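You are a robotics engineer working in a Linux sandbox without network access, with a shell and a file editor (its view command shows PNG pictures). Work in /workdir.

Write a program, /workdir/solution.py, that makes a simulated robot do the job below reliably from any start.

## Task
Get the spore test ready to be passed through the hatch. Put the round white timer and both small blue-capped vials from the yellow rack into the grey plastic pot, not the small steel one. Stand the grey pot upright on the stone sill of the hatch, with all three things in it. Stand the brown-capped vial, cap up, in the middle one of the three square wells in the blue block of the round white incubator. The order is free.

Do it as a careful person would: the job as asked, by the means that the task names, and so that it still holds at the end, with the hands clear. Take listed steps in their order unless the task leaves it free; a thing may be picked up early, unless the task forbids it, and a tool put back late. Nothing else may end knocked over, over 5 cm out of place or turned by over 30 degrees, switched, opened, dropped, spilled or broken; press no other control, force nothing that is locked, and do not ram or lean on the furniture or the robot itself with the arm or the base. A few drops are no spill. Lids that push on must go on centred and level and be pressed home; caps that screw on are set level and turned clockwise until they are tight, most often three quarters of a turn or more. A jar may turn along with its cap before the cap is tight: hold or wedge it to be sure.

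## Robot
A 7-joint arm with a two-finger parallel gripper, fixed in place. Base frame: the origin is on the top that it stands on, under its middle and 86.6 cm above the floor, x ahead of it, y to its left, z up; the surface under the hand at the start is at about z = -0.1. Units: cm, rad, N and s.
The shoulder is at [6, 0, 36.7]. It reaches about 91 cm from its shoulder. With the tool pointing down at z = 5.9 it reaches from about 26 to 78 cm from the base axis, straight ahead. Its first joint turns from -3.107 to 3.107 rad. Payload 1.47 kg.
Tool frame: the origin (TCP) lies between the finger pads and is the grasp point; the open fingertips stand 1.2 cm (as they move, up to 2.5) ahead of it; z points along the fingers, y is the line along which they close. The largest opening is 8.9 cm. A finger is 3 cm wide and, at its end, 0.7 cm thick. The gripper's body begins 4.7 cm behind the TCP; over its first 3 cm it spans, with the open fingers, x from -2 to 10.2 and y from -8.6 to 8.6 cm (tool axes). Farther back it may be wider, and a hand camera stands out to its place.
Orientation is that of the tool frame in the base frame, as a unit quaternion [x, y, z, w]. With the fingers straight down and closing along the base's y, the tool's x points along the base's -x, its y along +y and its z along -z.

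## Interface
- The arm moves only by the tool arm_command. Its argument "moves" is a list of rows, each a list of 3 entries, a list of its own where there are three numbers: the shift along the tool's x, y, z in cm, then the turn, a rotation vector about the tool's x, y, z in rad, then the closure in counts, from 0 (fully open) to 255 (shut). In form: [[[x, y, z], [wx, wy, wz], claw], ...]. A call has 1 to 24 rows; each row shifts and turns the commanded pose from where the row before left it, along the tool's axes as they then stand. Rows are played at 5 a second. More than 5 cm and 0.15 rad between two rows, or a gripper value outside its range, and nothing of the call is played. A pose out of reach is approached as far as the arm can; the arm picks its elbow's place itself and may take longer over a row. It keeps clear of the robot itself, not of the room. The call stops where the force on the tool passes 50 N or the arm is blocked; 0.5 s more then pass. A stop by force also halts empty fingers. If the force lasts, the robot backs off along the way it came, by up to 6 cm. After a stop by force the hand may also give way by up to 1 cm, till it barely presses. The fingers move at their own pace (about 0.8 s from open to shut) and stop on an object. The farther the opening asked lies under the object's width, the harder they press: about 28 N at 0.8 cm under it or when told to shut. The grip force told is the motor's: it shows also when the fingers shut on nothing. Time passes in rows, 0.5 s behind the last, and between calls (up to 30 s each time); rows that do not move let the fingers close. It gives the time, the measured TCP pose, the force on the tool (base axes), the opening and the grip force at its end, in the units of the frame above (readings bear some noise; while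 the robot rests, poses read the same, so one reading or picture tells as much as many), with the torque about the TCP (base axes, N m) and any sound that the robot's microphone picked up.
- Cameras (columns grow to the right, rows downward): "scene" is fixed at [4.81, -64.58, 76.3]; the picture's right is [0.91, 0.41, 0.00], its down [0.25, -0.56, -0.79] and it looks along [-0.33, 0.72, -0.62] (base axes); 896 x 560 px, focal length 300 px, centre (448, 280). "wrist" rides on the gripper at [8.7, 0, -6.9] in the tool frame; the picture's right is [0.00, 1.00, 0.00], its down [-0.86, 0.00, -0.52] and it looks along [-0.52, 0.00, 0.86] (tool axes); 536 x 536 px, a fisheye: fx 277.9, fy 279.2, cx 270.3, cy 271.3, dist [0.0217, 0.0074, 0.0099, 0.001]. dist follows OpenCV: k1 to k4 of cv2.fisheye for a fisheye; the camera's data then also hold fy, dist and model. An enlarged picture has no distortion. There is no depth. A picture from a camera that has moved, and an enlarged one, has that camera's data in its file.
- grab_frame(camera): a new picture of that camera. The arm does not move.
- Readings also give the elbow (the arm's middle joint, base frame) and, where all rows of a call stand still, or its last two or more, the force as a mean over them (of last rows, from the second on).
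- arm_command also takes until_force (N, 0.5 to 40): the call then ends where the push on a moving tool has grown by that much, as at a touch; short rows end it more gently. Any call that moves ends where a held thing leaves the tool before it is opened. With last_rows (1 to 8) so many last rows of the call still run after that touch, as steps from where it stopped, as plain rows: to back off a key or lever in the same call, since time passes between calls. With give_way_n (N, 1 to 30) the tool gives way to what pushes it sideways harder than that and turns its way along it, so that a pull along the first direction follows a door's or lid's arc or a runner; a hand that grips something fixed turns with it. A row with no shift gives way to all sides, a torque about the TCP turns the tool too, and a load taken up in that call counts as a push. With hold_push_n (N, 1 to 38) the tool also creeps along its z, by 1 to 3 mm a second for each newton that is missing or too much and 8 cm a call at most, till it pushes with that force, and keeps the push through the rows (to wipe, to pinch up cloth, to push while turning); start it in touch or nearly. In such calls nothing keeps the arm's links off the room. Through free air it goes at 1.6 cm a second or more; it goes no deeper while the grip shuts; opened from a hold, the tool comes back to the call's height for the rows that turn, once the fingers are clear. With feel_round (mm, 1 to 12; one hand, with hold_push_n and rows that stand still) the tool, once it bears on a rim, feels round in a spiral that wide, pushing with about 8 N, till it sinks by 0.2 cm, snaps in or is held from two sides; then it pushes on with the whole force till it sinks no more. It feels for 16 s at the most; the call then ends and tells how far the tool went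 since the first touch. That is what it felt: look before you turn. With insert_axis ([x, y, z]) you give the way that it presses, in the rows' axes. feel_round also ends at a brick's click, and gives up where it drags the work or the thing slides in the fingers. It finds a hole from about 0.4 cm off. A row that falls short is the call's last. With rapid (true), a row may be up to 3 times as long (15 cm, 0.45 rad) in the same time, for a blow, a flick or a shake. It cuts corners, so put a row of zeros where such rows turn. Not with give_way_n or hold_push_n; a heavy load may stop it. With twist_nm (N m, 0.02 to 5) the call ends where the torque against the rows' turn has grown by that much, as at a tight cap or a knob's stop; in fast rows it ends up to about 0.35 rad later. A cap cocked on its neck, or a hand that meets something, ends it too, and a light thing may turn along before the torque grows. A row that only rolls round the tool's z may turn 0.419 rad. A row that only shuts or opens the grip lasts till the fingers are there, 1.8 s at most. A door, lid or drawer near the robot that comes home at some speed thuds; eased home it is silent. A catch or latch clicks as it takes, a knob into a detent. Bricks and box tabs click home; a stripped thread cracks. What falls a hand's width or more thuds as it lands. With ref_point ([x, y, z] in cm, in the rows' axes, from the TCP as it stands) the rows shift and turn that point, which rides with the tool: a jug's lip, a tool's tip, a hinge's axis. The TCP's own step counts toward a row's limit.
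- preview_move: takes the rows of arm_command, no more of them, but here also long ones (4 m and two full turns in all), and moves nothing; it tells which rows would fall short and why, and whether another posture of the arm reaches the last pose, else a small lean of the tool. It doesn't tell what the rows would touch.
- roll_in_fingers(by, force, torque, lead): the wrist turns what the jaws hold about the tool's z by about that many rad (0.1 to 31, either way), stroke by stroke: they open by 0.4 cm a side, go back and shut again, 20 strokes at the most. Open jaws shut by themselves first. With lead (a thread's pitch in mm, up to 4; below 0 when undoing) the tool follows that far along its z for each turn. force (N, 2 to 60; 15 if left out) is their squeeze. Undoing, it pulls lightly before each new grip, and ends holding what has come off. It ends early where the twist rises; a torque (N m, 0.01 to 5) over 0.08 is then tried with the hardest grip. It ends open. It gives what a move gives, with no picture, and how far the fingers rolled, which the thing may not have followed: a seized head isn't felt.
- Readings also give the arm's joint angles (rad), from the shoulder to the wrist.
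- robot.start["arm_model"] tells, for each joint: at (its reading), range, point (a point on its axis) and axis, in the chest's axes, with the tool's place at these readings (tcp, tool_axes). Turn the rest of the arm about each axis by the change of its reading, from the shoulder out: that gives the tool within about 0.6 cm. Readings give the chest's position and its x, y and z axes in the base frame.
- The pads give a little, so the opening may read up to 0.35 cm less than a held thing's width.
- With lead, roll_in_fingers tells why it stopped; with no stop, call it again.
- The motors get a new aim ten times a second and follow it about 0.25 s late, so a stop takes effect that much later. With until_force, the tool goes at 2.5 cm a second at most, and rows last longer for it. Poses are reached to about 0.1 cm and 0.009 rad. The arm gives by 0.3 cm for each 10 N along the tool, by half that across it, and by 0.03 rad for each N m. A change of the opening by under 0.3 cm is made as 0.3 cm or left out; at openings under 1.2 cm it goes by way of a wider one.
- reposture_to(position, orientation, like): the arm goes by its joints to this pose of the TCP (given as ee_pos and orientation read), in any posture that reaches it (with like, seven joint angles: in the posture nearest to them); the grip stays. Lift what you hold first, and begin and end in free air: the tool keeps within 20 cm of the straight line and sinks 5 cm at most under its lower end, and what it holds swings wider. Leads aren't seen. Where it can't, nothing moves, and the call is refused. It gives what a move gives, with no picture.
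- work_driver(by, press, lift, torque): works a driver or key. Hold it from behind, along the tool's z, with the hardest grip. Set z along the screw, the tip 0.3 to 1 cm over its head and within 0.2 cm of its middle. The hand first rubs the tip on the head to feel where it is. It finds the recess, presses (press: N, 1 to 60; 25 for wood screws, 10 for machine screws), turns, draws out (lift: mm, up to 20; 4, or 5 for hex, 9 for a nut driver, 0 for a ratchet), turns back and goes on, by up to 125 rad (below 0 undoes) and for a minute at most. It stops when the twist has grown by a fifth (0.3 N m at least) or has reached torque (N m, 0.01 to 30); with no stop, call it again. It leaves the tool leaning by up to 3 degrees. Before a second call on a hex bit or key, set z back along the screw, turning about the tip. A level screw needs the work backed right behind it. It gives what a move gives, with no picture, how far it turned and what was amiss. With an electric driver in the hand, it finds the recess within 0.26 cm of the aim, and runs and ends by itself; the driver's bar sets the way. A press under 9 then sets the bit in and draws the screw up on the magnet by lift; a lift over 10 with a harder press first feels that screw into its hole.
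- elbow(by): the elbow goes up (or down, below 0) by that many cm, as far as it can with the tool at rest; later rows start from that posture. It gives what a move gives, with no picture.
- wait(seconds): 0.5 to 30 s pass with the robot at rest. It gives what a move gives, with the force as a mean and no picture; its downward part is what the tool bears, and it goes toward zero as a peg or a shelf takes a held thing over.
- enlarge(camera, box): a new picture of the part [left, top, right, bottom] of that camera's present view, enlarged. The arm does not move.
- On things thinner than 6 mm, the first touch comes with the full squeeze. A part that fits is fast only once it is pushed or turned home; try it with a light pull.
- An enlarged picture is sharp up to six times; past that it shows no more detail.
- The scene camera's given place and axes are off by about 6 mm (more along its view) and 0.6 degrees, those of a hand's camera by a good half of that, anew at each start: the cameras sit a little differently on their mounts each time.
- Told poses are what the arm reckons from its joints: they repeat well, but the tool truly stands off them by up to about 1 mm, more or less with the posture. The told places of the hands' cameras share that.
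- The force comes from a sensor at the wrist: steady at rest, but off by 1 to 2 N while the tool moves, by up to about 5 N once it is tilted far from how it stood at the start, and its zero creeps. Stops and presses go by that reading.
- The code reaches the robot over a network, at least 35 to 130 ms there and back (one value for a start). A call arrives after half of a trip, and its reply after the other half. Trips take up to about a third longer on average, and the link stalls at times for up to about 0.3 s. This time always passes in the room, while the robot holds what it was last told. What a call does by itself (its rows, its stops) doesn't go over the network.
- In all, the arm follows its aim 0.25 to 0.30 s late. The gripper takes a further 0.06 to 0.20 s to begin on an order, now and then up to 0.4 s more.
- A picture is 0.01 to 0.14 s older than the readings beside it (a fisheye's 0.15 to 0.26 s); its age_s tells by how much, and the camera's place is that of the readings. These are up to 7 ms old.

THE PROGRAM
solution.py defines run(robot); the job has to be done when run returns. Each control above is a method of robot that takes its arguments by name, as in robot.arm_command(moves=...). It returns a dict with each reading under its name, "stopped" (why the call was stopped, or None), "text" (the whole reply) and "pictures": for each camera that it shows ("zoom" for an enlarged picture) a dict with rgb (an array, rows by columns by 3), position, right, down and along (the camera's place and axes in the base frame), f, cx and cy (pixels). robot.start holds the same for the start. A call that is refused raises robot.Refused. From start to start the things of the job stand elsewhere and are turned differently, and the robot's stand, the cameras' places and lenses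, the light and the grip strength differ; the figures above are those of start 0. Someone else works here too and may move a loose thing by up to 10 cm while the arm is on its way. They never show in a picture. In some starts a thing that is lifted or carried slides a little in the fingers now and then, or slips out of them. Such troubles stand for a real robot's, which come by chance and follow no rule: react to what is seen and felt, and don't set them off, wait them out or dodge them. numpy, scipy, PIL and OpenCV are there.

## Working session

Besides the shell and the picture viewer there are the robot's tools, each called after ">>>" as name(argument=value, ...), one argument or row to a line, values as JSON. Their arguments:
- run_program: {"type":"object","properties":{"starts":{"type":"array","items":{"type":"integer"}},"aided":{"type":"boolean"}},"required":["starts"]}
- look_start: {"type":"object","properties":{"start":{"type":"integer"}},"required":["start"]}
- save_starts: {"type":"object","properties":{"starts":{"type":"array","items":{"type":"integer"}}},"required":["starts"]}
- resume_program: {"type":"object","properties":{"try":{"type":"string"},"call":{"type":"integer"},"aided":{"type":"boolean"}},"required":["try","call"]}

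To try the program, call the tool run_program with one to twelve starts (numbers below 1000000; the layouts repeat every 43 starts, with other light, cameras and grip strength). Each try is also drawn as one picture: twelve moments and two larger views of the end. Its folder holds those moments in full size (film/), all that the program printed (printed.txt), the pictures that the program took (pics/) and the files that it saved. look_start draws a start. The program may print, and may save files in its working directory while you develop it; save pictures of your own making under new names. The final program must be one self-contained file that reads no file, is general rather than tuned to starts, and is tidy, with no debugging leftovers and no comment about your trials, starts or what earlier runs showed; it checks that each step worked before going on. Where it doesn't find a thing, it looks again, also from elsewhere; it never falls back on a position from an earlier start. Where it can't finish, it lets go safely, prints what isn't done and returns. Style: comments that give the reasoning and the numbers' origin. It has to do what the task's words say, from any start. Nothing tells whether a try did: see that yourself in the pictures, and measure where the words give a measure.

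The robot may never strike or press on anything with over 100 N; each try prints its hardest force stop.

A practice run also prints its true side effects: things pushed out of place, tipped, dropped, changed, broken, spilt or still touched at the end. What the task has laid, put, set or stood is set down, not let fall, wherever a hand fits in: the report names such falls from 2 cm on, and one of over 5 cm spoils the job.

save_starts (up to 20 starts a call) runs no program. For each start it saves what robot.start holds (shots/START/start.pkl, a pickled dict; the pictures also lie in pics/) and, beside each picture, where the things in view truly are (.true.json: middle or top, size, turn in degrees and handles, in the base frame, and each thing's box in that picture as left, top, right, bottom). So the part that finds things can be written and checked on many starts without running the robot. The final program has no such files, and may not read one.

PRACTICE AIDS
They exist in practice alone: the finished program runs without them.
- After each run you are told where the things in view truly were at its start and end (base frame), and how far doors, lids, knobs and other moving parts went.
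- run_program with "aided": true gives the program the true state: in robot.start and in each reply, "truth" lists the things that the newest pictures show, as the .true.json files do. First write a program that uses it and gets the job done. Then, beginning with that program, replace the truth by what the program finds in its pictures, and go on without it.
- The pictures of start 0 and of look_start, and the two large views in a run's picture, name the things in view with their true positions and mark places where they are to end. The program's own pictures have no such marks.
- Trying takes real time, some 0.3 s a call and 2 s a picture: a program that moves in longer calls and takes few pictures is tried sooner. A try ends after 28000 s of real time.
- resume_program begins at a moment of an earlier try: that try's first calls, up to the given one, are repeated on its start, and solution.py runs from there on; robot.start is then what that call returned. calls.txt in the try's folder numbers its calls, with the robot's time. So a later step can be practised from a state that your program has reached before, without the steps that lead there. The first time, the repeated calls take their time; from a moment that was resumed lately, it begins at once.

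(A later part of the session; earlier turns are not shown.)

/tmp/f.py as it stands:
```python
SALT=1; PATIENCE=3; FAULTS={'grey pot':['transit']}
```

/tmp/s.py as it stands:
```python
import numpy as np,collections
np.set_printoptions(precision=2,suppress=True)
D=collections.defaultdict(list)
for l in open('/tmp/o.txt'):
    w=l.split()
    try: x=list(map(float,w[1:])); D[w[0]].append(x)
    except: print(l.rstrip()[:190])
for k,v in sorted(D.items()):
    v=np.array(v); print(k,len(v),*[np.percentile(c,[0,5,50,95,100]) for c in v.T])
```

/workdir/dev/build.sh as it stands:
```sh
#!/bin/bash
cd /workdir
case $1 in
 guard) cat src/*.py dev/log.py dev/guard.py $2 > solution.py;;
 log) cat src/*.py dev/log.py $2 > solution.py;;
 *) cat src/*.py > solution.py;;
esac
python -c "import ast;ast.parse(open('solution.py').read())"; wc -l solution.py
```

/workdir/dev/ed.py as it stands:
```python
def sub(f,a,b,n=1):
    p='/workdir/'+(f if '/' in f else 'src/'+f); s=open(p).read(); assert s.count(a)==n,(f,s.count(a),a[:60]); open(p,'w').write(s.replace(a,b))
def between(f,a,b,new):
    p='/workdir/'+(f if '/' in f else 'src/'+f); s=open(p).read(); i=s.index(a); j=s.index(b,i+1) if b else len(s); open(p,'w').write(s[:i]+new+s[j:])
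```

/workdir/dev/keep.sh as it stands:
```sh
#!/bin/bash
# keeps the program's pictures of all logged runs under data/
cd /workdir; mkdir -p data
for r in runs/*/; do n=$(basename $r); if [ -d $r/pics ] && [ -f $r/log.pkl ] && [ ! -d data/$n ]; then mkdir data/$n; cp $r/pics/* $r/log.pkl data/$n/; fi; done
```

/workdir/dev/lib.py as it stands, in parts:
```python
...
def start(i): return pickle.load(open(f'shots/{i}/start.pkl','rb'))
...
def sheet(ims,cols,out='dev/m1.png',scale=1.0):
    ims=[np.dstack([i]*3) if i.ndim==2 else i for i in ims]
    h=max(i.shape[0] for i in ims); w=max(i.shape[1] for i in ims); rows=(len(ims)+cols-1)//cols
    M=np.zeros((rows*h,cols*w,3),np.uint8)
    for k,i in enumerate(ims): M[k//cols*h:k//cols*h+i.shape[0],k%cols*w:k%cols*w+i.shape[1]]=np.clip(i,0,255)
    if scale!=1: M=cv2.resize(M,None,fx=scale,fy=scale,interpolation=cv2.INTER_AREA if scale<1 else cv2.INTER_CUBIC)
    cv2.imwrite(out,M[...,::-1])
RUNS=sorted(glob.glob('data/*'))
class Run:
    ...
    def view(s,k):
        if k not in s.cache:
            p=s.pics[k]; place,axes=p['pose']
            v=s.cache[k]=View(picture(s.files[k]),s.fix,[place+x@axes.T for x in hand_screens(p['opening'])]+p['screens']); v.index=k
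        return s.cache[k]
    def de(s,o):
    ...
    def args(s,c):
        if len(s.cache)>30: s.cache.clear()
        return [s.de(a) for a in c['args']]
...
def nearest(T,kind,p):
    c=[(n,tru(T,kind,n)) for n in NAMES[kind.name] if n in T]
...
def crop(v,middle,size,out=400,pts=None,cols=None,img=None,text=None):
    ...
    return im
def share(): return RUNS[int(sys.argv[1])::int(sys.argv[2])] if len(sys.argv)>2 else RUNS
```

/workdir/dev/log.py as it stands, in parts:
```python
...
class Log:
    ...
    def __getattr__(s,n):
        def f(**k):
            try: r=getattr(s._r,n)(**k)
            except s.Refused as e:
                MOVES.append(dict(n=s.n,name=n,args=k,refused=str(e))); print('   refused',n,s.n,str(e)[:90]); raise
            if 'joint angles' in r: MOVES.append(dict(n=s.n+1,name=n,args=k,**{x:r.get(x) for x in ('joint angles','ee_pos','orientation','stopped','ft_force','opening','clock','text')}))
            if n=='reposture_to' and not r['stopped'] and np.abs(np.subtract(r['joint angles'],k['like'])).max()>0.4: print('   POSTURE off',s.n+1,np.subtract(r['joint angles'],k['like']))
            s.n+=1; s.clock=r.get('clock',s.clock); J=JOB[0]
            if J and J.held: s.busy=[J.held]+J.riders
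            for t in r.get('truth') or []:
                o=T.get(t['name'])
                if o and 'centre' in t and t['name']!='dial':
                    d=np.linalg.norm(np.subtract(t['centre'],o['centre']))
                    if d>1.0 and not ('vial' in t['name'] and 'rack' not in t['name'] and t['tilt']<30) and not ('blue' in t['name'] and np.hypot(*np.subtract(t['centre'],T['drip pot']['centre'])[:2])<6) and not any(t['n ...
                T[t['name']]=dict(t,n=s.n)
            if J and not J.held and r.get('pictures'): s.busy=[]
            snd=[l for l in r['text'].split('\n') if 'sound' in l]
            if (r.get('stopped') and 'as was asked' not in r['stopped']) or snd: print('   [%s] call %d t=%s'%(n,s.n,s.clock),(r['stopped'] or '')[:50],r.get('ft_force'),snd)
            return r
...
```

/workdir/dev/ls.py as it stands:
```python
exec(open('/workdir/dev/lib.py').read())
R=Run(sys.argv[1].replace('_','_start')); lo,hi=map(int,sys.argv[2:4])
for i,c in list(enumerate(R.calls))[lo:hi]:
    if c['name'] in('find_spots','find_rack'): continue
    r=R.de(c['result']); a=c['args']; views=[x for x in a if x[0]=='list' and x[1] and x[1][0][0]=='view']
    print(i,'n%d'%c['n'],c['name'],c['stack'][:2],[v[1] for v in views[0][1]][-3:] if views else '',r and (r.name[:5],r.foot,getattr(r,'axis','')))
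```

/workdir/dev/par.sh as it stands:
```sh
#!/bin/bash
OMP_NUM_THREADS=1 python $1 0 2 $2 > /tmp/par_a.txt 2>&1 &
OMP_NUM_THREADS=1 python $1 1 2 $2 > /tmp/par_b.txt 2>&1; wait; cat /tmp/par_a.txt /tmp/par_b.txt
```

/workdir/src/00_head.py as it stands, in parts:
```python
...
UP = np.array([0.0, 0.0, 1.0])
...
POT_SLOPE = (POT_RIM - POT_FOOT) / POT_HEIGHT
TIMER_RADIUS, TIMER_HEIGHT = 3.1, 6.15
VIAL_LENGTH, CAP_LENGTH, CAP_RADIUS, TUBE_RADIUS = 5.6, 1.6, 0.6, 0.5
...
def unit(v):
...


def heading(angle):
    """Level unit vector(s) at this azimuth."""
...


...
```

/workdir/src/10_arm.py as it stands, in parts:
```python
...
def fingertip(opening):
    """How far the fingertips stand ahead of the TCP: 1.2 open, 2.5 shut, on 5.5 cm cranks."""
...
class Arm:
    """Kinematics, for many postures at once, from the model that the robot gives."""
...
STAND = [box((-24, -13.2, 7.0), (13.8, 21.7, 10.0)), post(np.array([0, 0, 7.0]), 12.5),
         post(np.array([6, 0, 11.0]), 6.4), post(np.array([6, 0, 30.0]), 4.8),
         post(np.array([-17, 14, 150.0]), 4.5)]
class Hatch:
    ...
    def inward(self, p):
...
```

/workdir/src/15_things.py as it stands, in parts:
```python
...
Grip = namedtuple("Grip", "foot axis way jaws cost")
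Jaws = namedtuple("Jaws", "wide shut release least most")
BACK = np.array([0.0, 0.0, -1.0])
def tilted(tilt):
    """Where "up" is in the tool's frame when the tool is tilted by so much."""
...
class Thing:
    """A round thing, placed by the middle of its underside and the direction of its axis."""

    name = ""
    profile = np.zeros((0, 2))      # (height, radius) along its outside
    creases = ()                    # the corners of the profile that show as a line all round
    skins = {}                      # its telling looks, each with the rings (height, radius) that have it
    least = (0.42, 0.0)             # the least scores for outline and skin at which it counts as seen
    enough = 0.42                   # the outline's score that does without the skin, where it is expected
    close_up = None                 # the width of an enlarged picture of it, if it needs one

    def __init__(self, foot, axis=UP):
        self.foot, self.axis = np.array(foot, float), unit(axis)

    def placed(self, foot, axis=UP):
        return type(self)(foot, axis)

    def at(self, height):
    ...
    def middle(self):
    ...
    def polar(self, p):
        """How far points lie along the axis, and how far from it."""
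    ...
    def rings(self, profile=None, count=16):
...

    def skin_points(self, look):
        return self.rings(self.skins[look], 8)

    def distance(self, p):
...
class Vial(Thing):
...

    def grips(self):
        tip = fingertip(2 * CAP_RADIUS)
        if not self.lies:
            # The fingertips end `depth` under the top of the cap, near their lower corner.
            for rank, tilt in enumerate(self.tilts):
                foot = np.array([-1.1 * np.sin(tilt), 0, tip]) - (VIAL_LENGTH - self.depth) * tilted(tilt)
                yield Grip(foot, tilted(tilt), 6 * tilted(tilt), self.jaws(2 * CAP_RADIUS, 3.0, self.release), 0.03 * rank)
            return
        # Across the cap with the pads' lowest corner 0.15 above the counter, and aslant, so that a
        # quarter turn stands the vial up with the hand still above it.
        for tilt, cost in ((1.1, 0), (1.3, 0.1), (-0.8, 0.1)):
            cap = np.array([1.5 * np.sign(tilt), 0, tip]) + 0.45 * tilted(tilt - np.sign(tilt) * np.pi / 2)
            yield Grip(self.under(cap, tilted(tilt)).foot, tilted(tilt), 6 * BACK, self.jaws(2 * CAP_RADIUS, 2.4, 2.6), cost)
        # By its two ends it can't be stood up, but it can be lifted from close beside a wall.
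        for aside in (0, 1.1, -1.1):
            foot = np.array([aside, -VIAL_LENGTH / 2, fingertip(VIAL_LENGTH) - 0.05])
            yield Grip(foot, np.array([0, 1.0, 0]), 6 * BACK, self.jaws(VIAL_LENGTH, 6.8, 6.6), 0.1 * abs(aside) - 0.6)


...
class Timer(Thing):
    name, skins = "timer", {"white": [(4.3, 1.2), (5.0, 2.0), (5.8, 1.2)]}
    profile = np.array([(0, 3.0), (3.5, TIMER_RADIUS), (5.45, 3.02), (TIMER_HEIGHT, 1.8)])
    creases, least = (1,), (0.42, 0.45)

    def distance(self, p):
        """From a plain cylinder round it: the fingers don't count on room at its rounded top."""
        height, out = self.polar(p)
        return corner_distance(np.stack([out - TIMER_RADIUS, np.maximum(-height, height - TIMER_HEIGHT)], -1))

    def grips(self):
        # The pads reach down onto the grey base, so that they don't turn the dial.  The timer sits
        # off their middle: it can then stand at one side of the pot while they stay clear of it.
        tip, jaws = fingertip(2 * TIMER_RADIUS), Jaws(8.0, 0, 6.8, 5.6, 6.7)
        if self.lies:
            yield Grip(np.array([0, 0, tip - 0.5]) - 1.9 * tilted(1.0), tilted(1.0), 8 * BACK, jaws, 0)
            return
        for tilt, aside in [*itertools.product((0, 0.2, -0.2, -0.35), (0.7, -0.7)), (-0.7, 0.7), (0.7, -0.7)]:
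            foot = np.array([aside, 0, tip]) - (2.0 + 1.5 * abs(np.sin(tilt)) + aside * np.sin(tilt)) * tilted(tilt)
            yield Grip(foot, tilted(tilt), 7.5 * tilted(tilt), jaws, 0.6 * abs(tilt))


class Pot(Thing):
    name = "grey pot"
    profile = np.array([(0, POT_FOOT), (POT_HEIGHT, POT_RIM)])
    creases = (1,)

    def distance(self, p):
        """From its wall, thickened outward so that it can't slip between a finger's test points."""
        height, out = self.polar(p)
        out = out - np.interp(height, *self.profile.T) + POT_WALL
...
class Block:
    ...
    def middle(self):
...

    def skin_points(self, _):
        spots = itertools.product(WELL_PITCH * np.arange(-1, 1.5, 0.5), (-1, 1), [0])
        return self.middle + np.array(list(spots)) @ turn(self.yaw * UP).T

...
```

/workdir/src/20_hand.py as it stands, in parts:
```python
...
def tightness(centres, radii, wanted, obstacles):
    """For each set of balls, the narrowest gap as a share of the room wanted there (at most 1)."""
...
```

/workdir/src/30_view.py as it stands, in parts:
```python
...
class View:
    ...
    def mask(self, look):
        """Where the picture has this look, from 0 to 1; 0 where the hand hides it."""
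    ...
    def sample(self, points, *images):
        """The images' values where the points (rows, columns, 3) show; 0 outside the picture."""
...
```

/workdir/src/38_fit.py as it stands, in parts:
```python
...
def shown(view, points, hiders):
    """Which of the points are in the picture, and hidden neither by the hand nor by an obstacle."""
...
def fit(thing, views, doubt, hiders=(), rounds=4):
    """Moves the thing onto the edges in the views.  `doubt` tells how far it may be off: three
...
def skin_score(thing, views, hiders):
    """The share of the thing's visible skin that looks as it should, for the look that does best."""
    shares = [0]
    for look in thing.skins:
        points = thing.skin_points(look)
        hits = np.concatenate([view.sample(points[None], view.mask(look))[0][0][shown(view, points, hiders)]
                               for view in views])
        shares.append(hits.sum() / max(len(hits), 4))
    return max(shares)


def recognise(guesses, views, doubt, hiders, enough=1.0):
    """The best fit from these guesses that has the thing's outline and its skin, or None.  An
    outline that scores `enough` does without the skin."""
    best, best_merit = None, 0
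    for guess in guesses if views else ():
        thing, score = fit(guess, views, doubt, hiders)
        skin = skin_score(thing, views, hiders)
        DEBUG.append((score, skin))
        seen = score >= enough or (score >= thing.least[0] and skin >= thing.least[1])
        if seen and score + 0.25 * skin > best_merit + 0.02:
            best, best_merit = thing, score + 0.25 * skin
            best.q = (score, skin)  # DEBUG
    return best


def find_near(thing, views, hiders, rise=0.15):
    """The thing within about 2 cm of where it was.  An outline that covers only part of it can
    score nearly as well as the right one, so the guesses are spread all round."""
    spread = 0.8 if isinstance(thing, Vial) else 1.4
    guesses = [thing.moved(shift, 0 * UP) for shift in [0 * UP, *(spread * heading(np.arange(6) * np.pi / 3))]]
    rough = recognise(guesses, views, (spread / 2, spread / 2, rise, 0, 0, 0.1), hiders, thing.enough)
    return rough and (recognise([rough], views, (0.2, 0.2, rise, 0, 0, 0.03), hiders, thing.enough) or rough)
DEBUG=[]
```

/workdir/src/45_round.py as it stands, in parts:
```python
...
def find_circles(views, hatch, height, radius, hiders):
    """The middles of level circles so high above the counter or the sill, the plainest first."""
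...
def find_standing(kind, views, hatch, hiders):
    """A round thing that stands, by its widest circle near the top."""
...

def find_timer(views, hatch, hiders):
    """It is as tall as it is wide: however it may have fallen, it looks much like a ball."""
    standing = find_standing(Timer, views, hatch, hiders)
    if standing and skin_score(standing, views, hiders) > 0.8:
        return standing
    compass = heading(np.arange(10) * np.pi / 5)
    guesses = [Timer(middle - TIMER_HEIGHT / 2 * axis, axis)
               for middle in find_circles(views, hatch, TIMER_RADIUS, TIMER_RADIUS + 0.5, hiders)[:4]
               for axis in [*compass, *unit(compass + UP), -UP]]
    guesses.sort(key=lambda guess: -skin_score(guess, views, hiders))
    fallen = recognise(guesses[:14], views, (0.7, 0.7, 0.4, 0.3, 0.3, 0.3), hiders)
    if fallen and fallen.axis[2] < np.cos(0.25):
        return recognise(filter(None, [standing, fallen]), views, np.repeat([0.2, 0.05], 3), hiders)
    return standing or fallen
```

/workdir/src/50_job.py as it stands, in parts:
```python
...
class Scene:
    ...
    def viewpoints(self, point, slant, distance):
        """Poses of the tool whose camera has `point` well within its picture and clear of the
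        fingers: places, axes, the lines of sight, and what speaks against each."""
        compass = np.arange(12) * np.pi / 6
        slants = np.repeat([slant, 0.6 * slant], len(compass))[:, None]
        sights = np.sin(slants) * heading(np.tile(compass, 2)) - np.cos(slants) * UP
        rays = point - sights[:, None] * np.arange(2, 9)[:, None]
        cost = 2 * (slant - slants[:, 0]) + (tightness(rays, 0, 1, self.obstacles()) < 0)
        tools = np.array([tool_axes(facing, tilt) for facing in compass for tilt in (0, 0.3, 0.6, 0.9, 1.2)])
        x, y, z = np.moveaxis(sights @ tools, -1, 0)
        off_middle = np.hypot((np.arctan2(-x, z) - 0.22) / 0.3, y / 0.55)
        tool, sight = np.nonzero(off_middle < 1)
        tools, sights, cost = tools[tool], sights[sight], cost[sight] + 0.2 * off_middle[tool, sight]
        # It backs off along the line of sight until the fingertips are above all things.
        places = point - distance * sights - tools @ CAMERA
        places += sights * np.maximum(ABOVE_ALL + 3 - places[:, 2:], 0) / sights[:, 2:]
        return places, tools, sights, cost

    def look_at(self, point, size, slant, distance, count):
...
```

```bash
cd /workdir && dev/keep.sh; export OMP_NUM_THREADS=1; python dev/ls.py 023_6 35 110 | grep -i "time" | cut -c1-170; cat > /tmp/a.py <<'E'
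exec(open('/workdir/dev/lib.py').read())
for name,n in (('023_start6',215),('021_start66',187)):
    R=Run(name)
    for m in R.moves:
        if n-3<=m['n']<=n+1 and 'clock' in m: print(m['n'],m['name'],m['clock'],m['ee_pos'],Rotation.from_quat(m['orientation']).as_euler('ZYX'),m['args'].get('position') and np.array(m['args']['position']),np.array(m['joint angles']))
R=Run('023_start6'); c=np.array([8.4,-23,2.5]); ims=[]
for k,p in enumerate(R.pics):
    if 215<p['n']<400:
        v=R.view(k)
        if shown(v,c[None],[])[0]: ims.append(crop(v,c,22,310,text='%d %d %s'%(k,p['n'],p['stack'][2])))
R=Run('023_start1'); c=np.array([36,-3,5]); ims=ims[:8]
for k,p in enumerate(R.pics):
    if 180<p['n']<230:
        v=R.view(k)
        if shown(v,c[None],[])[0]: ims.append(crop(v,c,30,310,text='%d %d %s'%(k,p['n'],p['stack'][2])))
sheet(ims[:12],4)
E
python /tmp/a.py
```

```text
35 n207 find_near ['confirm', 'take'] [50] ('timer', array([ 14.59, -21.29,  -0.43]), array([0., 0., 1.]))
36 n211 find_near ['confirm', 'take'] [51] ('timer', array([ 14.52, -21.27,  -0.48]), array([0., 0., 1.]))
40 n238 find_timer ['find_things', 'survey'] [55, 56, 57] ('timer', array([  8.36, -23.22,  -0.55]), array([0., 0., 1.]))
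44 n265 find_timer ['find_things', 'survey'] [62, 63, 64] ('timer', array([  8.79, -21.54,  -0.54]), array([-0.32, -0.43,  0.85]))
55 n330 find_timer ['find_things', 'survey'] [78, 79, 80] ('timer', array([  8.32, -23.21,  -0.57]), array([0., 0., 1.]))
59 n357 find_timer ['find_things', 'survey'] [85, 86, 87] ('timer', array([  8.46, -20.81,  -0.23]), array([-0.22, -0.6 ,  0.77]))
79 n478 find_timer ['find_things', 'survey'] [110, 111, 112] ('timer', array([  8.28, -23.27,  -0.63]), array([0., 0., 1.]))
83 n507 find_timer ['find_things', 'survey'] [117, 118, 119] None
102 n619 find_timer ['find_things', 'survey'] [139, 140, 141] ('timer', array([  8.38, -23.27,  -0.55]), array([0., 0., 1.]))
106 n648 find_timer ['find_things', 'survey'] [146, 147, 148] None
212 arm_command 360.0 [14.85, -22.36, 3.76] [-1.31  0.2   3.14] None [-1.23  0.27  0.03  2.85  0.06  0.22  0.05]
213 arm_command 360.7 [14.92, -22.39, 4.32] [-1.31  0.2   3.14] None [-1.22  0.24  0.03  2.85  0.06  0.24  0.05]
214 arm_command 362.5 [14.92, -22.31, 10.38] [-1.31  0.2   3.14] None [-1.21 -0.06  0.01  2.89  0.04  0.51  0.07]
215 reposture_to 364.1 [21.39, -20.45, 10.8] [-0.95  0.19  3.14] [34.71 -6.49 12.02] [-1.04 -0.04  0.12  2.84  0.01  0.54  0.02]
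216 arm_command 365.7 [21.22, -20.44, 10.76] [-0.96  0.2   3.14] None [-1.04 -0.04  0.11  2.84  0.02  0.53  0.01]
184 arm_command 298.3 [24.33, -24.26, 3.52] [-1.05  0.2  -3.14] None [-0.89  0.37 -0.03  2.63  0.11  0.34  0.02]
185 arm_command 299.3 [24.32, -24.25, 4.01] [-1.05  0.2  -3.14] None [-0.89  0.35 -0.03  2.64  0.1   0.35  0.03]
186 arm_command 301.9 [24.35, -24.33, 10.12] [-1.05  0.2  -3.14] None [-0.87  0.12 -0.07  2.67  0.06  0.56  0.07]
187 reposture_to 304.2 [36.3, -15.93, 11.42] [-1.37  0.17  3.13] [ 36.98 -15.31  11.51] [-0.62  0.13  0.09  2.6   0.22  0.55  0.65]
188 arm_command 305.8 [36.35, -16.0, 11.45] [-1.37  0.18  3.13] None [-0.62  0.13  0.09  2.6   0.22  0.55  0.64]
```

View /workdir/dev/m1.png

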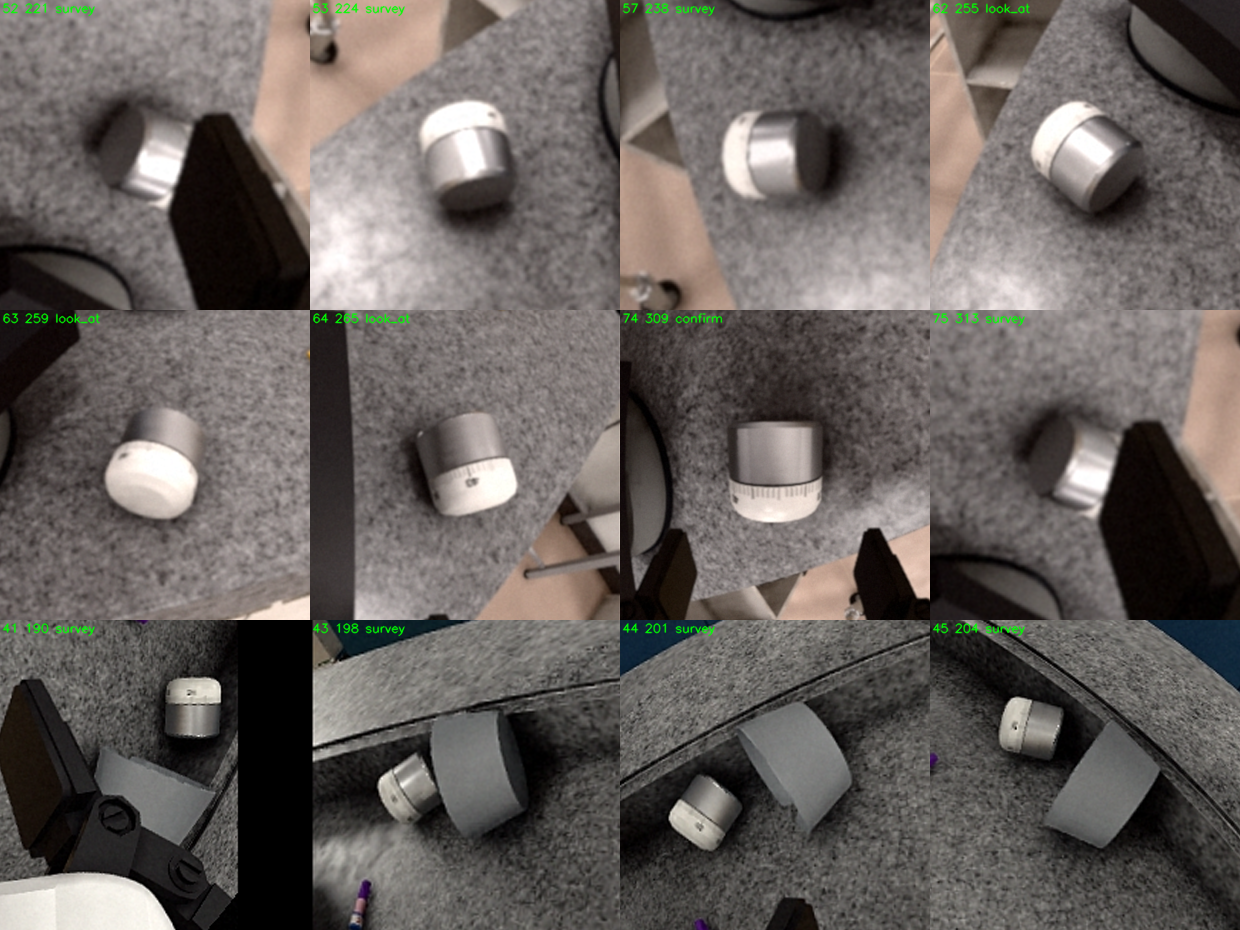

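```bash
cd /workdir && python - <<'E'
exec(open('/workdir/dev/ed.py').read())
sub('15_things.py','''    def skin_points(self, look):
        return self.rings(self.skins[look], 8)
''','''    def skin_points(self, look, eye):
        return self.rings(self.skins[look], 8)
''')
sub('15_things.py','def skin_points(self, _):','def skin_points(self, look, eye):')
sub('15_things.py','''    def grips(self):
        # The pads reach down onto''','''    def skin_points(self, look, eye):
        """Those that its grey base doesn't hide."""
        points = super().skin_points(look, eye)
        height, out = self.polar(points + unit(eye - points) * np.arange(1, 7)[:, None, None])
        return points[~((height < TIMER_BASE) & (out < TIMER_RADIUS)).any(0)]

    def grips(self):
        # The pads reach down onto''')
sub('15_things.py','(3.5, TIMER_RADIUS)','(TIMER_BASE, TIMER_RADIUS)')
sub('00_head.py','TIMER_RADIUS, TIMER_HEIGHT = 3.1, 6.15','TIMER_RADIUS, TIMER_BASE, TIMER_HEIGHT = 3.1, 3.5, 6.15  # the white dial begins where the base ends')
between('15_things.py','''        # The pads reach down onto''','class Pot','''        tip, jaws = fingertip(2 * TIMER_RADIUS), Jaws(8.0, 0, 6.8, 5.6, 6.7)
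        if not self.lies:
            # The pads reach down onto the base, so that they don't turn the dial.  The timer sits off
            # their middle: it can then stand at one side of the pot while they stay clear of that.
            for tilt, aside in [*itertools.product((0, 0.2, -0.2, -0.35), (0.7, -0.7)), (-0.7, 0.7), (0.7, -0.7)]:
                height = 2.0 + 1.5 * abs(np.sin(tilt)) + aside * np.sin(tilt)
                foot = np.array([aside, 0, tip]) - height * tilted(tilt)
                yield Grip(foot, tilted(tilt), 7.5 * tilted(tilt), jaws, 0.6 * abs(tilt))
            return
        # Like a vial: aslant across the base, for a quarter turn, or by its two ends.
        for tilt in (1.0, 0.7, -0.6, -2.2):
            yield Grip(np.array([0, 0, tip - 0.5]) - 1.9 * tilted(tilt), tilted(tilt), 8 * BACK, jaws, 0)
        yield Grip(np.array([0, -TIMER_HEIGHT / 2, tip - 1.0]), np.array([0, 1.0, 0]), 8 * BACK, jaws, 0.1)


''')
between('38_fit.py','''        points = thing.skin_points(look)''','''    return max(shares)''','''        hits = []
        for view in views:
            points = thing.skin_points(look, view.place)
            if len(points):
                hits += list(view.sample(points[None], view.mask(look))[0][0][shown(view, points, hiders)])
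        shares.append(sum(hits) / max(len(hits), 4))
''')
E
cat > dev/t6.py <<'E'
exec(open('/workdir/dev/lib.py').read())
first=sys.argv[3] if len(sys.argv)>3 else ''
for d in share():
    if os.path.basename(d)<first: continue
    R=Run(d)
    for i,c in enumerate(R.calls[:120]):
        if c['name']=='find_timer' or c['name']=='find_standing' and c['args'][0][1]=='Timer':
            a=R.args(c)[-3:]; t0=time.time(); r=find_timer(*a); t=nearest(c['truth'],Timer,0*UP)[1] or R.de(c['result']); two=c['stack'][0]=='find_things' and R.calls[i-1]['name']!='find_standing'
            if r is None or np.linalg.norm(r.middle-t.middle)>(0.4 if two else 2) or (two and r.axis@t.axis<0.99): print('#',R.name,i,len(a[0]),'true',t.axis,*((r.middle-t.middle,r.axis,np.array(r.q)) if r else [None]))
            elif two: print('lying' if r.lies else 'sill' if r.foot[2]>5 else 'stand',*r.q,time.time()-t0)
E
time dev/par.sh dev/t6.py 022 > /tmp/o.txt; python /tmp/s.py
```

```text
# 022_2 28 13 true [ 0.54 -0.84  0.  ] [0.89 0.56 0.16] [0. 0. 1.] [0.43 0.84]
# 023_6 44 13 true [-0.96 -0.27  0.  ] [-0.51  0.2  -0.43] [-0.32 -0.43  0.85] [0.53 0.92]
# 023_6 59 13 true [-0.96 -0.27  0.  ] [-0.55  0.38 -0.38] [-0.22 -0.6   0.77] [0.48 0.9 ]
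# 023_6 83 13 true [-0.96 -0.27  0.  ] None
# 023_6 106 13 true [-0.96 -0.27  0.  ] None
lying 4 [0.67 0.67 0.71 0.75 0.75] [0.6  0.62 0.78 0.83 0.83] [3.26 3.38 4.08 6.75 7.21]
sill 7 [0.75 0.75 0.76 0.79 0.8 ] [0.95 0.96 0.99 1.   1.  ] [0.63 0.63 0.68 0.78 0.8 ]
stand 32 [0.63 0.64 0.66 0.77 0.77] [0.95 0.95 0.99 1.   1.  ] [0.62 0.68 0.92 1.07 1.08]
real	1m9.906s
user	2m4.858s
sys	0m1.449s
```

```bash
cd /workdir && cat > /tmp/a.py <<'E'
exec(open('/workdir/dev/lib.py').read())
R=Run('023_start6'); c=R.calls[44]; views,hatch,hiders=R.args(c); t=nearest(c['truth'],Timer,0*UP)[1]
f,s=fit(t,views,(0.7,0.7,0.4,0.3,0.3,0.3),hiders); print(s,skin_score(f,views,hiders),f.middle-t.middle,hatch.inward(t.middle))
C=find_circles(views,hatch,3.1,3.6,hiders); print([np.round(p-t.middle,1)[:2] for p in C[:8]])
compass=heading(np.arange(10)*np.pi/5); p=min(C,key=lambda p:np.linalg.norm(p-t.middle))
print(np.array([skin_score(Timer(p-3.07*a,a),views,hiders) for a in [*compass,*unit(compass+UP),-UP]]))
print(np.array([fit(Timer(p-3.07*a,a),views,(0.7,0.7,0.4,0.3,0.3,0.3),hiders)[1] for a in [*compass,*unit(compass+UP),-UP]]))
ims=[]
for v in views:
    if shown(v,t.middle[None],hiders)[0]:
        ims+=[crop(v,t.middle,12,200,f.skin_points('white',v.place)),crop(v,t.middle,12,200,img=np.dstack([np.uint8(255*v.mask('white'))]*3))]
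sheet(ims,6)
E
OMP_NUM_THREADS=1 python /tmp/a.py
```

```text
0.6469633060952892 0.9525494 [-0.09  0.05  0.01] [-31.8  -47.53   3.04]
[array([27.1, 16.5]), array([25.6, 14.5]), array([-1.4, -0.1]), array([ 40.3, -54.4]), array([ 46.1, -60.3]), array([ 38.1, -56.4]), array([-21.7,   6.3]), array([ 62.8, -42.4])]
[0.69 0.53 0.47 0.48 0.57 0.5  0.65 0.71 0.81 0.74 0.79 0.67 0.62 0.67 0.66 0.73 0.8  0.83 0.9  0.87 0.  ]
[0.42 0.43 0.34 0.36 0.4  0.43 0.42 0.35 0.4  0.37 0.44 0.43 0.4  0.36 0.41 0.39 0.42 0.52 0.42 0.45 0.41]
```

View /workdir/dev/m1.png

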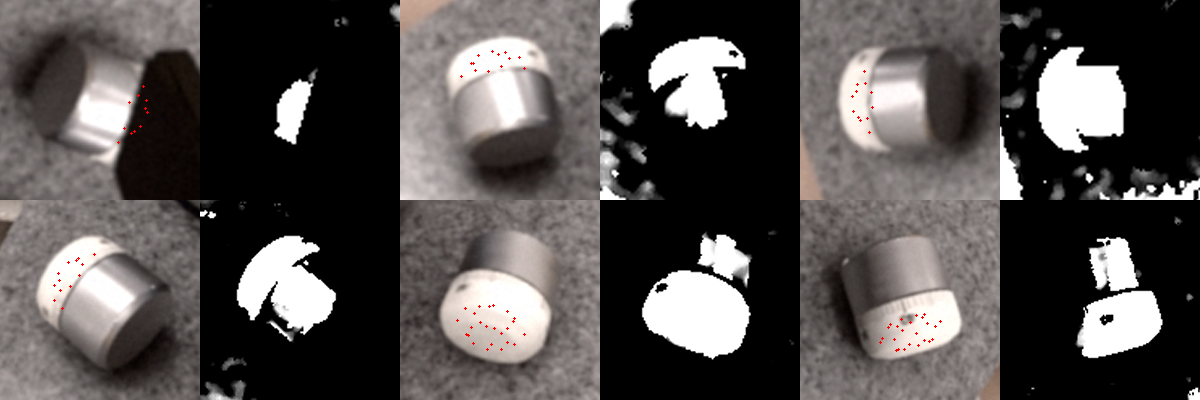

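```bash
cd /workdir && python - <<'E'
exec(open('/workdir/dev/ed.py').read())
between('45_round.py','def find_timer',None,'''def find_timer(views, hatch, hiders):
    """It is as tall as it is wide: however it may have fallen, it shows as a circle round some
    point between its middle and that of its dial."""
    standing = find_standing(Timer, views, hatch, hiders)
    if standing and standing.merit > 0.8:
        return standing
    circles = find_circles(views, hatch, TIMER_RADIUS, TIMER_RADIUS + 0.5, hiders)[:6]
    circles.sort(key=lambda middle: -skin_score(Timer(middle - 4.5 * UP), views, hiders))
    compass = heading(np.arange(12) * np.pi / 6)
    guesses = [Timer(middle - height * axis, axis) for middle in circles[:2] for height in (3.2, 4.2)
               for axis in [*compass, *unit(compass[::2] + UP), -UP]]
    fallen = recognise(guesses, views, (0.7, 0.7, 0.4, 0.3, 0.3, 0.3), hiders)
    if fallen and (not standing or fallen.merit > standing.merit and fallen.axis[2] < np.cos(0.25)):
        return recognise([fallen], views, np.repeat([0.2, 0.05], 3), hiders)
    return standing
''')
between('38_fit.py','    best, best_merit = None, 0','def find_near','''    best = None
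    for guess in guesses if views else ():
        thing, score = fit(guess, views, doubt, hiders)
        skin = skin_score(thing, views, hiders)
        DEBUG.append((score, skin)); thing.q = (score, skin)  # DEBUG
        thing.merit = score + 0.25 * skin
        seen = score >= enough or (score >= thing.least[0] and skin >= thing.least[1])
        if seen and not (best and thing.merit < best.merit + 0.02):
            best = thing
    return best


''')
sub('15_things.py','''    close_up = None  ''','''    merit = 0.0                     # how well it fitted the pictures in which it was found
    close_up = None  ''')
E
time dev/par.sh dev/t6.py 021 > /tmp/o.txt; python /tmp/s.py
```

```text
# 021_66 43 10 true [0. 0. 1.] [ 0.42  0.72 -0.12] [ 0.87 -0.49  0.02] [0.67 0.88]
# 021_66 73 10 true [0. 0. 1.] [ 0.42  0.67 -0.13] [ 0.88 -0.48  0.02] [0.67 0.89]
# 021_66 88 10 true [0. 0. 1.] [  1.56 -59.48  -0.09] [-0.65  0.75  0.13] [0.44 0.93]
# 021_66 103 10 true [0. 0. 1.] [ 0.42  0.77 -0.13] [ 0.87 -0.49  0.01] [0.67 0.89]
# 022_0 28 13 true [ 0.96 -0.27  0.  ] None
# 022_2 28 13 true [ 0.54 -0.84  0.  ] [0.89 0.56 0.16] [0. 0. 1.] [0.43 0.84]
# 022_4 28 13 true [ 0.77 -0.64  0.  ] None
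# 023_1 39 11 true [-0.98  0.2   0.  ] [-0.19 -0.77  0.12] [0. 0. 1.] [0.5  0.64]
# 023_1 52 24 true [-0.98  0.2   0.  ] [-0.2  -0.75  0.11] [0. 0. 1.] [0.45 0.67]
# 023_6 44 13 true [-0.96 -0.27  0.  ] None
# 023_6 59 13 true [-0.96 -0.27  0.  ] [ 36.22 -56.48   0.28] [0.47 0.85 0.25] [0.45 1.  ]
# 023_6 83 13 true [-0.96 -0.27  0.  ] [ 36.32 -56.52   0.19] [0.51 0.83 0.22] [0.45 1.  ]
# 023_6 102 6 true [-0.96 -0.27  0.  ] [ 40.15 -54.58  -0.13] [-0.3   0.76  0.58] [0.43 0.97]
# 023_6 106 13 true [-0.96 -0.27  0.  ] [ 36.82 -55.76   0.41] [0.38 0.73 0.56] [0.43 0.95]
sill 18 [0.67 0.71 0.77 0.81 0.82] [0.9  0.92 0.99 1.   1.  ] [0.59 0.61 0.66 0.7  0.73]
stand 50 [0.47 0.64 0.67 0.76 0.77] [0.85 0.95 0.99 1.   1.  ] [0.63 0.66 0.81 1.05 6.22]
real	3m25.919s
user	5m21.550s
sys	0m1.617s
```

```bash
cd /workdir && python - <<'E'
exec(open('/workdir/dev/ed.py').read())
between('45_round.py','    circles = find_circles(views, hatch, TIMER_RADIUS','    fallen = recognise','''    compass = heading(np.arange(12) * np.pi / 6)
    guesses = [Timer(middle - height * axis, axis)
               for middle in find_circles(views, hatch, TIMER_RADIUS, TIMER_RADIUS + 0.5, hiders)[:6]
               for height in (3.2, 4.2) for axis in [*compass, *unit(compass[::2] + UP), -UP]]
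    guesses = [guess for guess in guesses if skin_score(guess, views, hiders) > 0.35]
''')
sub('15_things.py','(1,), (0.42, 0.45)','(1,), (0.5, 0.45)')
E
time dev/par.sh dev/t6.py 021 > /tmp/o.txt; python /tmp/s.py
```

```text
# 021_66 43 10 true [0. 0. 1.] [ 0.42  0.72 -0.12] [ 0.87 -0.49  0.02] [0.67 0.88]
# 021_66 58 10 true [0. 0. 1.] [ 0.4   0.78 -0.12] [ 0.87 -0.48  0.02] [0.67 0.9 ]
# 021_66 73 10 true [0. 0. 1.] [ 0.42  0.67 -0.13] [ 0.88 -0.48  0.02] [0.67 0.89]
# 021_66 88 10 true [0. 0. 1.] [ 0.42  0.73 -0.18] [ 0.87 -0.49  0.03] [0.66 0.9 ]
# 021_66 103 10 true [0. 0. 1.] [ 0.42  0.77 -0.13] [ 0.87 -0.49  0.01] [0.67 0.89]
lying 9 [0.63 0.64 0.65 0.75 0.75] [0.6  0.66 0.95 0.97 0.97] [15.95 16.04 17.36 29.55 34.52]
sill 18 [0.67 0.71 0.77 0.81 0.82] [0.9  0.92 0.99 1.   1.  ] [0.57 0.57 0.62 0.7  0.71]
stand 49 [0.63 0.64 0.67 0.76 0.77] [0.95 0.95 0.99 1.   1.  ] [0.58 0.61 0.79 1.   1.04]
real	5m26.509s
user	8m9.828s
sys	0m1.140s
```

```bash
cd /workdir && cat > /tmp/a.py <<'E'
exec(open('/workdir/dev/lib.py').read())
A=Arm(start(0)); OK=[]; BAD=[]; print(A.range.T)
for d in RUNS:
    R=Run(d)
    if not R.moves: continue
    for k,m in enumerate(R.moves):
        if m['name']!='reposture_to': continue
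        if 'refused' in m:
            nx=R.moves[k+1]
            if nx['name']=='arm_command':
                prev=[x for x in R.moves[:k] if 'joint angles' in x][-1]
                BAD.append((R.name,m['n'],np.array(prev['joint angles']),np.array(m['args']['like']),np.array(m['args']['position']),np.array(nx['joint angles'])))
        else: OK.append(m['args']['like'])
OK=np.array(OK); print(len(OK),OK.min(0),OK.max(0))
for b in BAD[::2][:24]: print(b[0],b[1],b[2],b[3],b[4])
E
OMP_NUM_THREADS=1 python /tmp/a.py
```

```text
[[-3.05 -2.02 -3.05 -0.05 -3.05 -1.66 -3.05]
 [ 3.05  2.06  3.05  3.16  3.05  3.11  3.05]]
4191 [-2.97 -1.4  -0.12  0.66 -1.71 -1.43 -2.99] [1.98 1.31 0.92 3.09 1.91 2.19 2.98]
020_51 462 [ 1.28 -0.16  0.06  2.76  0.15  1.11 -2.24] [ 1.92 -0.15 -0.    2.75  0.21  1.12 -2.95] [-4.   15.9  16.47]
020_51 469 [ 1.86  0.03  0.1   2.39  0.21  1.29 -2.87] [ 1.87 -0.07  0.07  2.46  0.2   1.32 -2.87] [-7.38 22.34 21.94]
020_51 471 [ 1.86  0.03  0.09  2.39  0.21  1.29 -2.87] [ 1.88 -0.16  0.04  2.53  0.2   1.34 -2.88] [-6.13 20.26 22.77]
020_51 641 [ 1.3  -0.14  0.04  2.76  0.14  1.1  -2.24] [ 1.92 -0.13 -0.    2.74  0.21  1.11 -2.95] [-4.05 16.1  16.19]
020_51 645 [ 1.86  0.1   0.09  2.41  0.2   1.21 -2.88] [ 1.9   0.03  0.04  2.49  0.2   1.21 -2.9 ] [-6.98 22.24 17.93]
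020_51 647 [ 1.86  0.11  0.09  2.41  0.2   1.21 -2.88] [ 1.88 -0.06  0.05  2.59  0.19  1.2  -2.91] [-5.44 19.73 18.15]
020_51 649 [ 1.86  0.11  0.09  2.41  0.2   1.21 -2.88] [ 1.91 -0.22 -0.    2.76  0.19  1.19 -2.94] [-3.19 15.03 17.99]
020_51 833 [ 1.88  0.14  0.09  2.4   0.23  1.17 -2.89] [ 1.92  0.12  0.05  2.43  0.23  1.17 -2.9 ] [-8.86 23.67 16.54]
020_51 971 [ 1.26 -0.14  0.08  2.75  0.15  1.11 -2.24] [ 1.92 -0.13 -0.    2.73  0.21  1.12 -2.95] [-4.14 16.28 16.47]
020_51 978 [ 1.87  0.13  0.09  2.41  0.23  1.17 -2.9 ] [ 1.96  0.09  0.    2.46  0.24  1.16 -2.91] [-8.39 23.09 16.53]
020_51 1122 [ 1.87  0.14  0.1   2.4   0.22  1.17 -2.89] [ 1.91  0.12  0.05  2.44  0.23  1.16 -2.9 ] [-8.74 23.7  16.39]
020_51 1260 [ 1.3  -0.15  0.04  2.76  0.14  1.11 -2.24] [ 1.92 -0.14 -0.    2.75  0.21  1.11 -2.95] [-4.   15.86 16.32]
020_51 1267 [ 1.87  0.14  0.1   2.41  0.22  1.17 -2.89] [ 1.96  0.09  0.    2.48  0.24  1.15 -2.91] [-8.3  22.59 16.3 ]
020_51 1409 [ 1.86  0.15  0.1   2.4   0.23  1.16 -2.89] [ 1.91  0.12  0.05  2.44  0.23  1.15 -2.9 ] [-8.81 23.74 16.32]
022_4 168 [-1.76 -0.02 -0.14  2.87  0.86  1.1  -2.92] [-2.04 -0.15 -0.01  3.07  0.96  1.01 -2.91] [ 13.42 -15.92  13.6 ]
023_1 286 [-1.18 -0.63 -0.11  2.89  0.18  1.09 -2.41] [-1.22 -0.68 -0.08  2.92  0.19  1.12 -2.43] [ 15.79 -17.58  22.35]
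023_1 288 [-1.52 -0.74  0.23  2.93  0.39  1.2  -2.62] [-1.48 -0.79  0.17  2.96  0.34  1.22 -2.58] [ 14.7  -15.87  22.35]
023_1 290 [-1.53 -0.85  0.2   2.99  0.36  1.25 -2.61] [-1.44 -0.9   0.09  3.02  0.28  1.26 -2.55] [ 13.69 -14.26  22.13]
023_10 47 [ 0.44 -0.18  0.07  2.89 -0.27  1.04  2.93] [ 0.62 -0.28  0.01  3.   -0.28  0.99  2.94] [17.97  3.04 13.6 ]
023_6 262 [-2.42 -0.16 -0.21  2.87  0.29  1.04 -2.91] [-2.67 -0.26 -0.01  2.99  0.3   0.99 -2.92] [-2.66 -9.81 13.6 ]
023_6 504 [-2.54 -0.16 -0.09  2.87  0.29  1.04 -2.91] [-2.68 -0.26 -0.01  2.98  0.3   0.99 -2.92] [-2.77 -9.81 13.6 ]
023_7 45 [-0.37 -0.27  0.07  2.92 -0.19  1.11  1.95] [-0.17 -0.32  0.04  2.99 -0.25  1.06  2.43] [16.44 -6.01 14.56]
```

```bash
cd /workdir && python - <<'E'
exec(open('/workdir/dev/ed.py').read())
sub('50_job.py','''        return places, tools, sights, cost
''','''        free = tightness(places[:, None], 0, 12, STAND) == 1    # nearer, the arm folds onto itself
        return places[free], tools[free], sights[free], cost[free]
''')
sub('dev/log.py',"print('   refused',n,s.n,str(e)[:90]); raise","SUM.append('R%d'%s.n); raise")
E
echo "SALT=0; PATIENCE=4; FAULTS={'brown-capped vial':['transit','lift'],'blue-capped vial':['transit','lift']}" > /tmp/f.py; dev/build.sh log "/tmp/f.py dev/inject.py"
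```

```text
1795 solution.py
```

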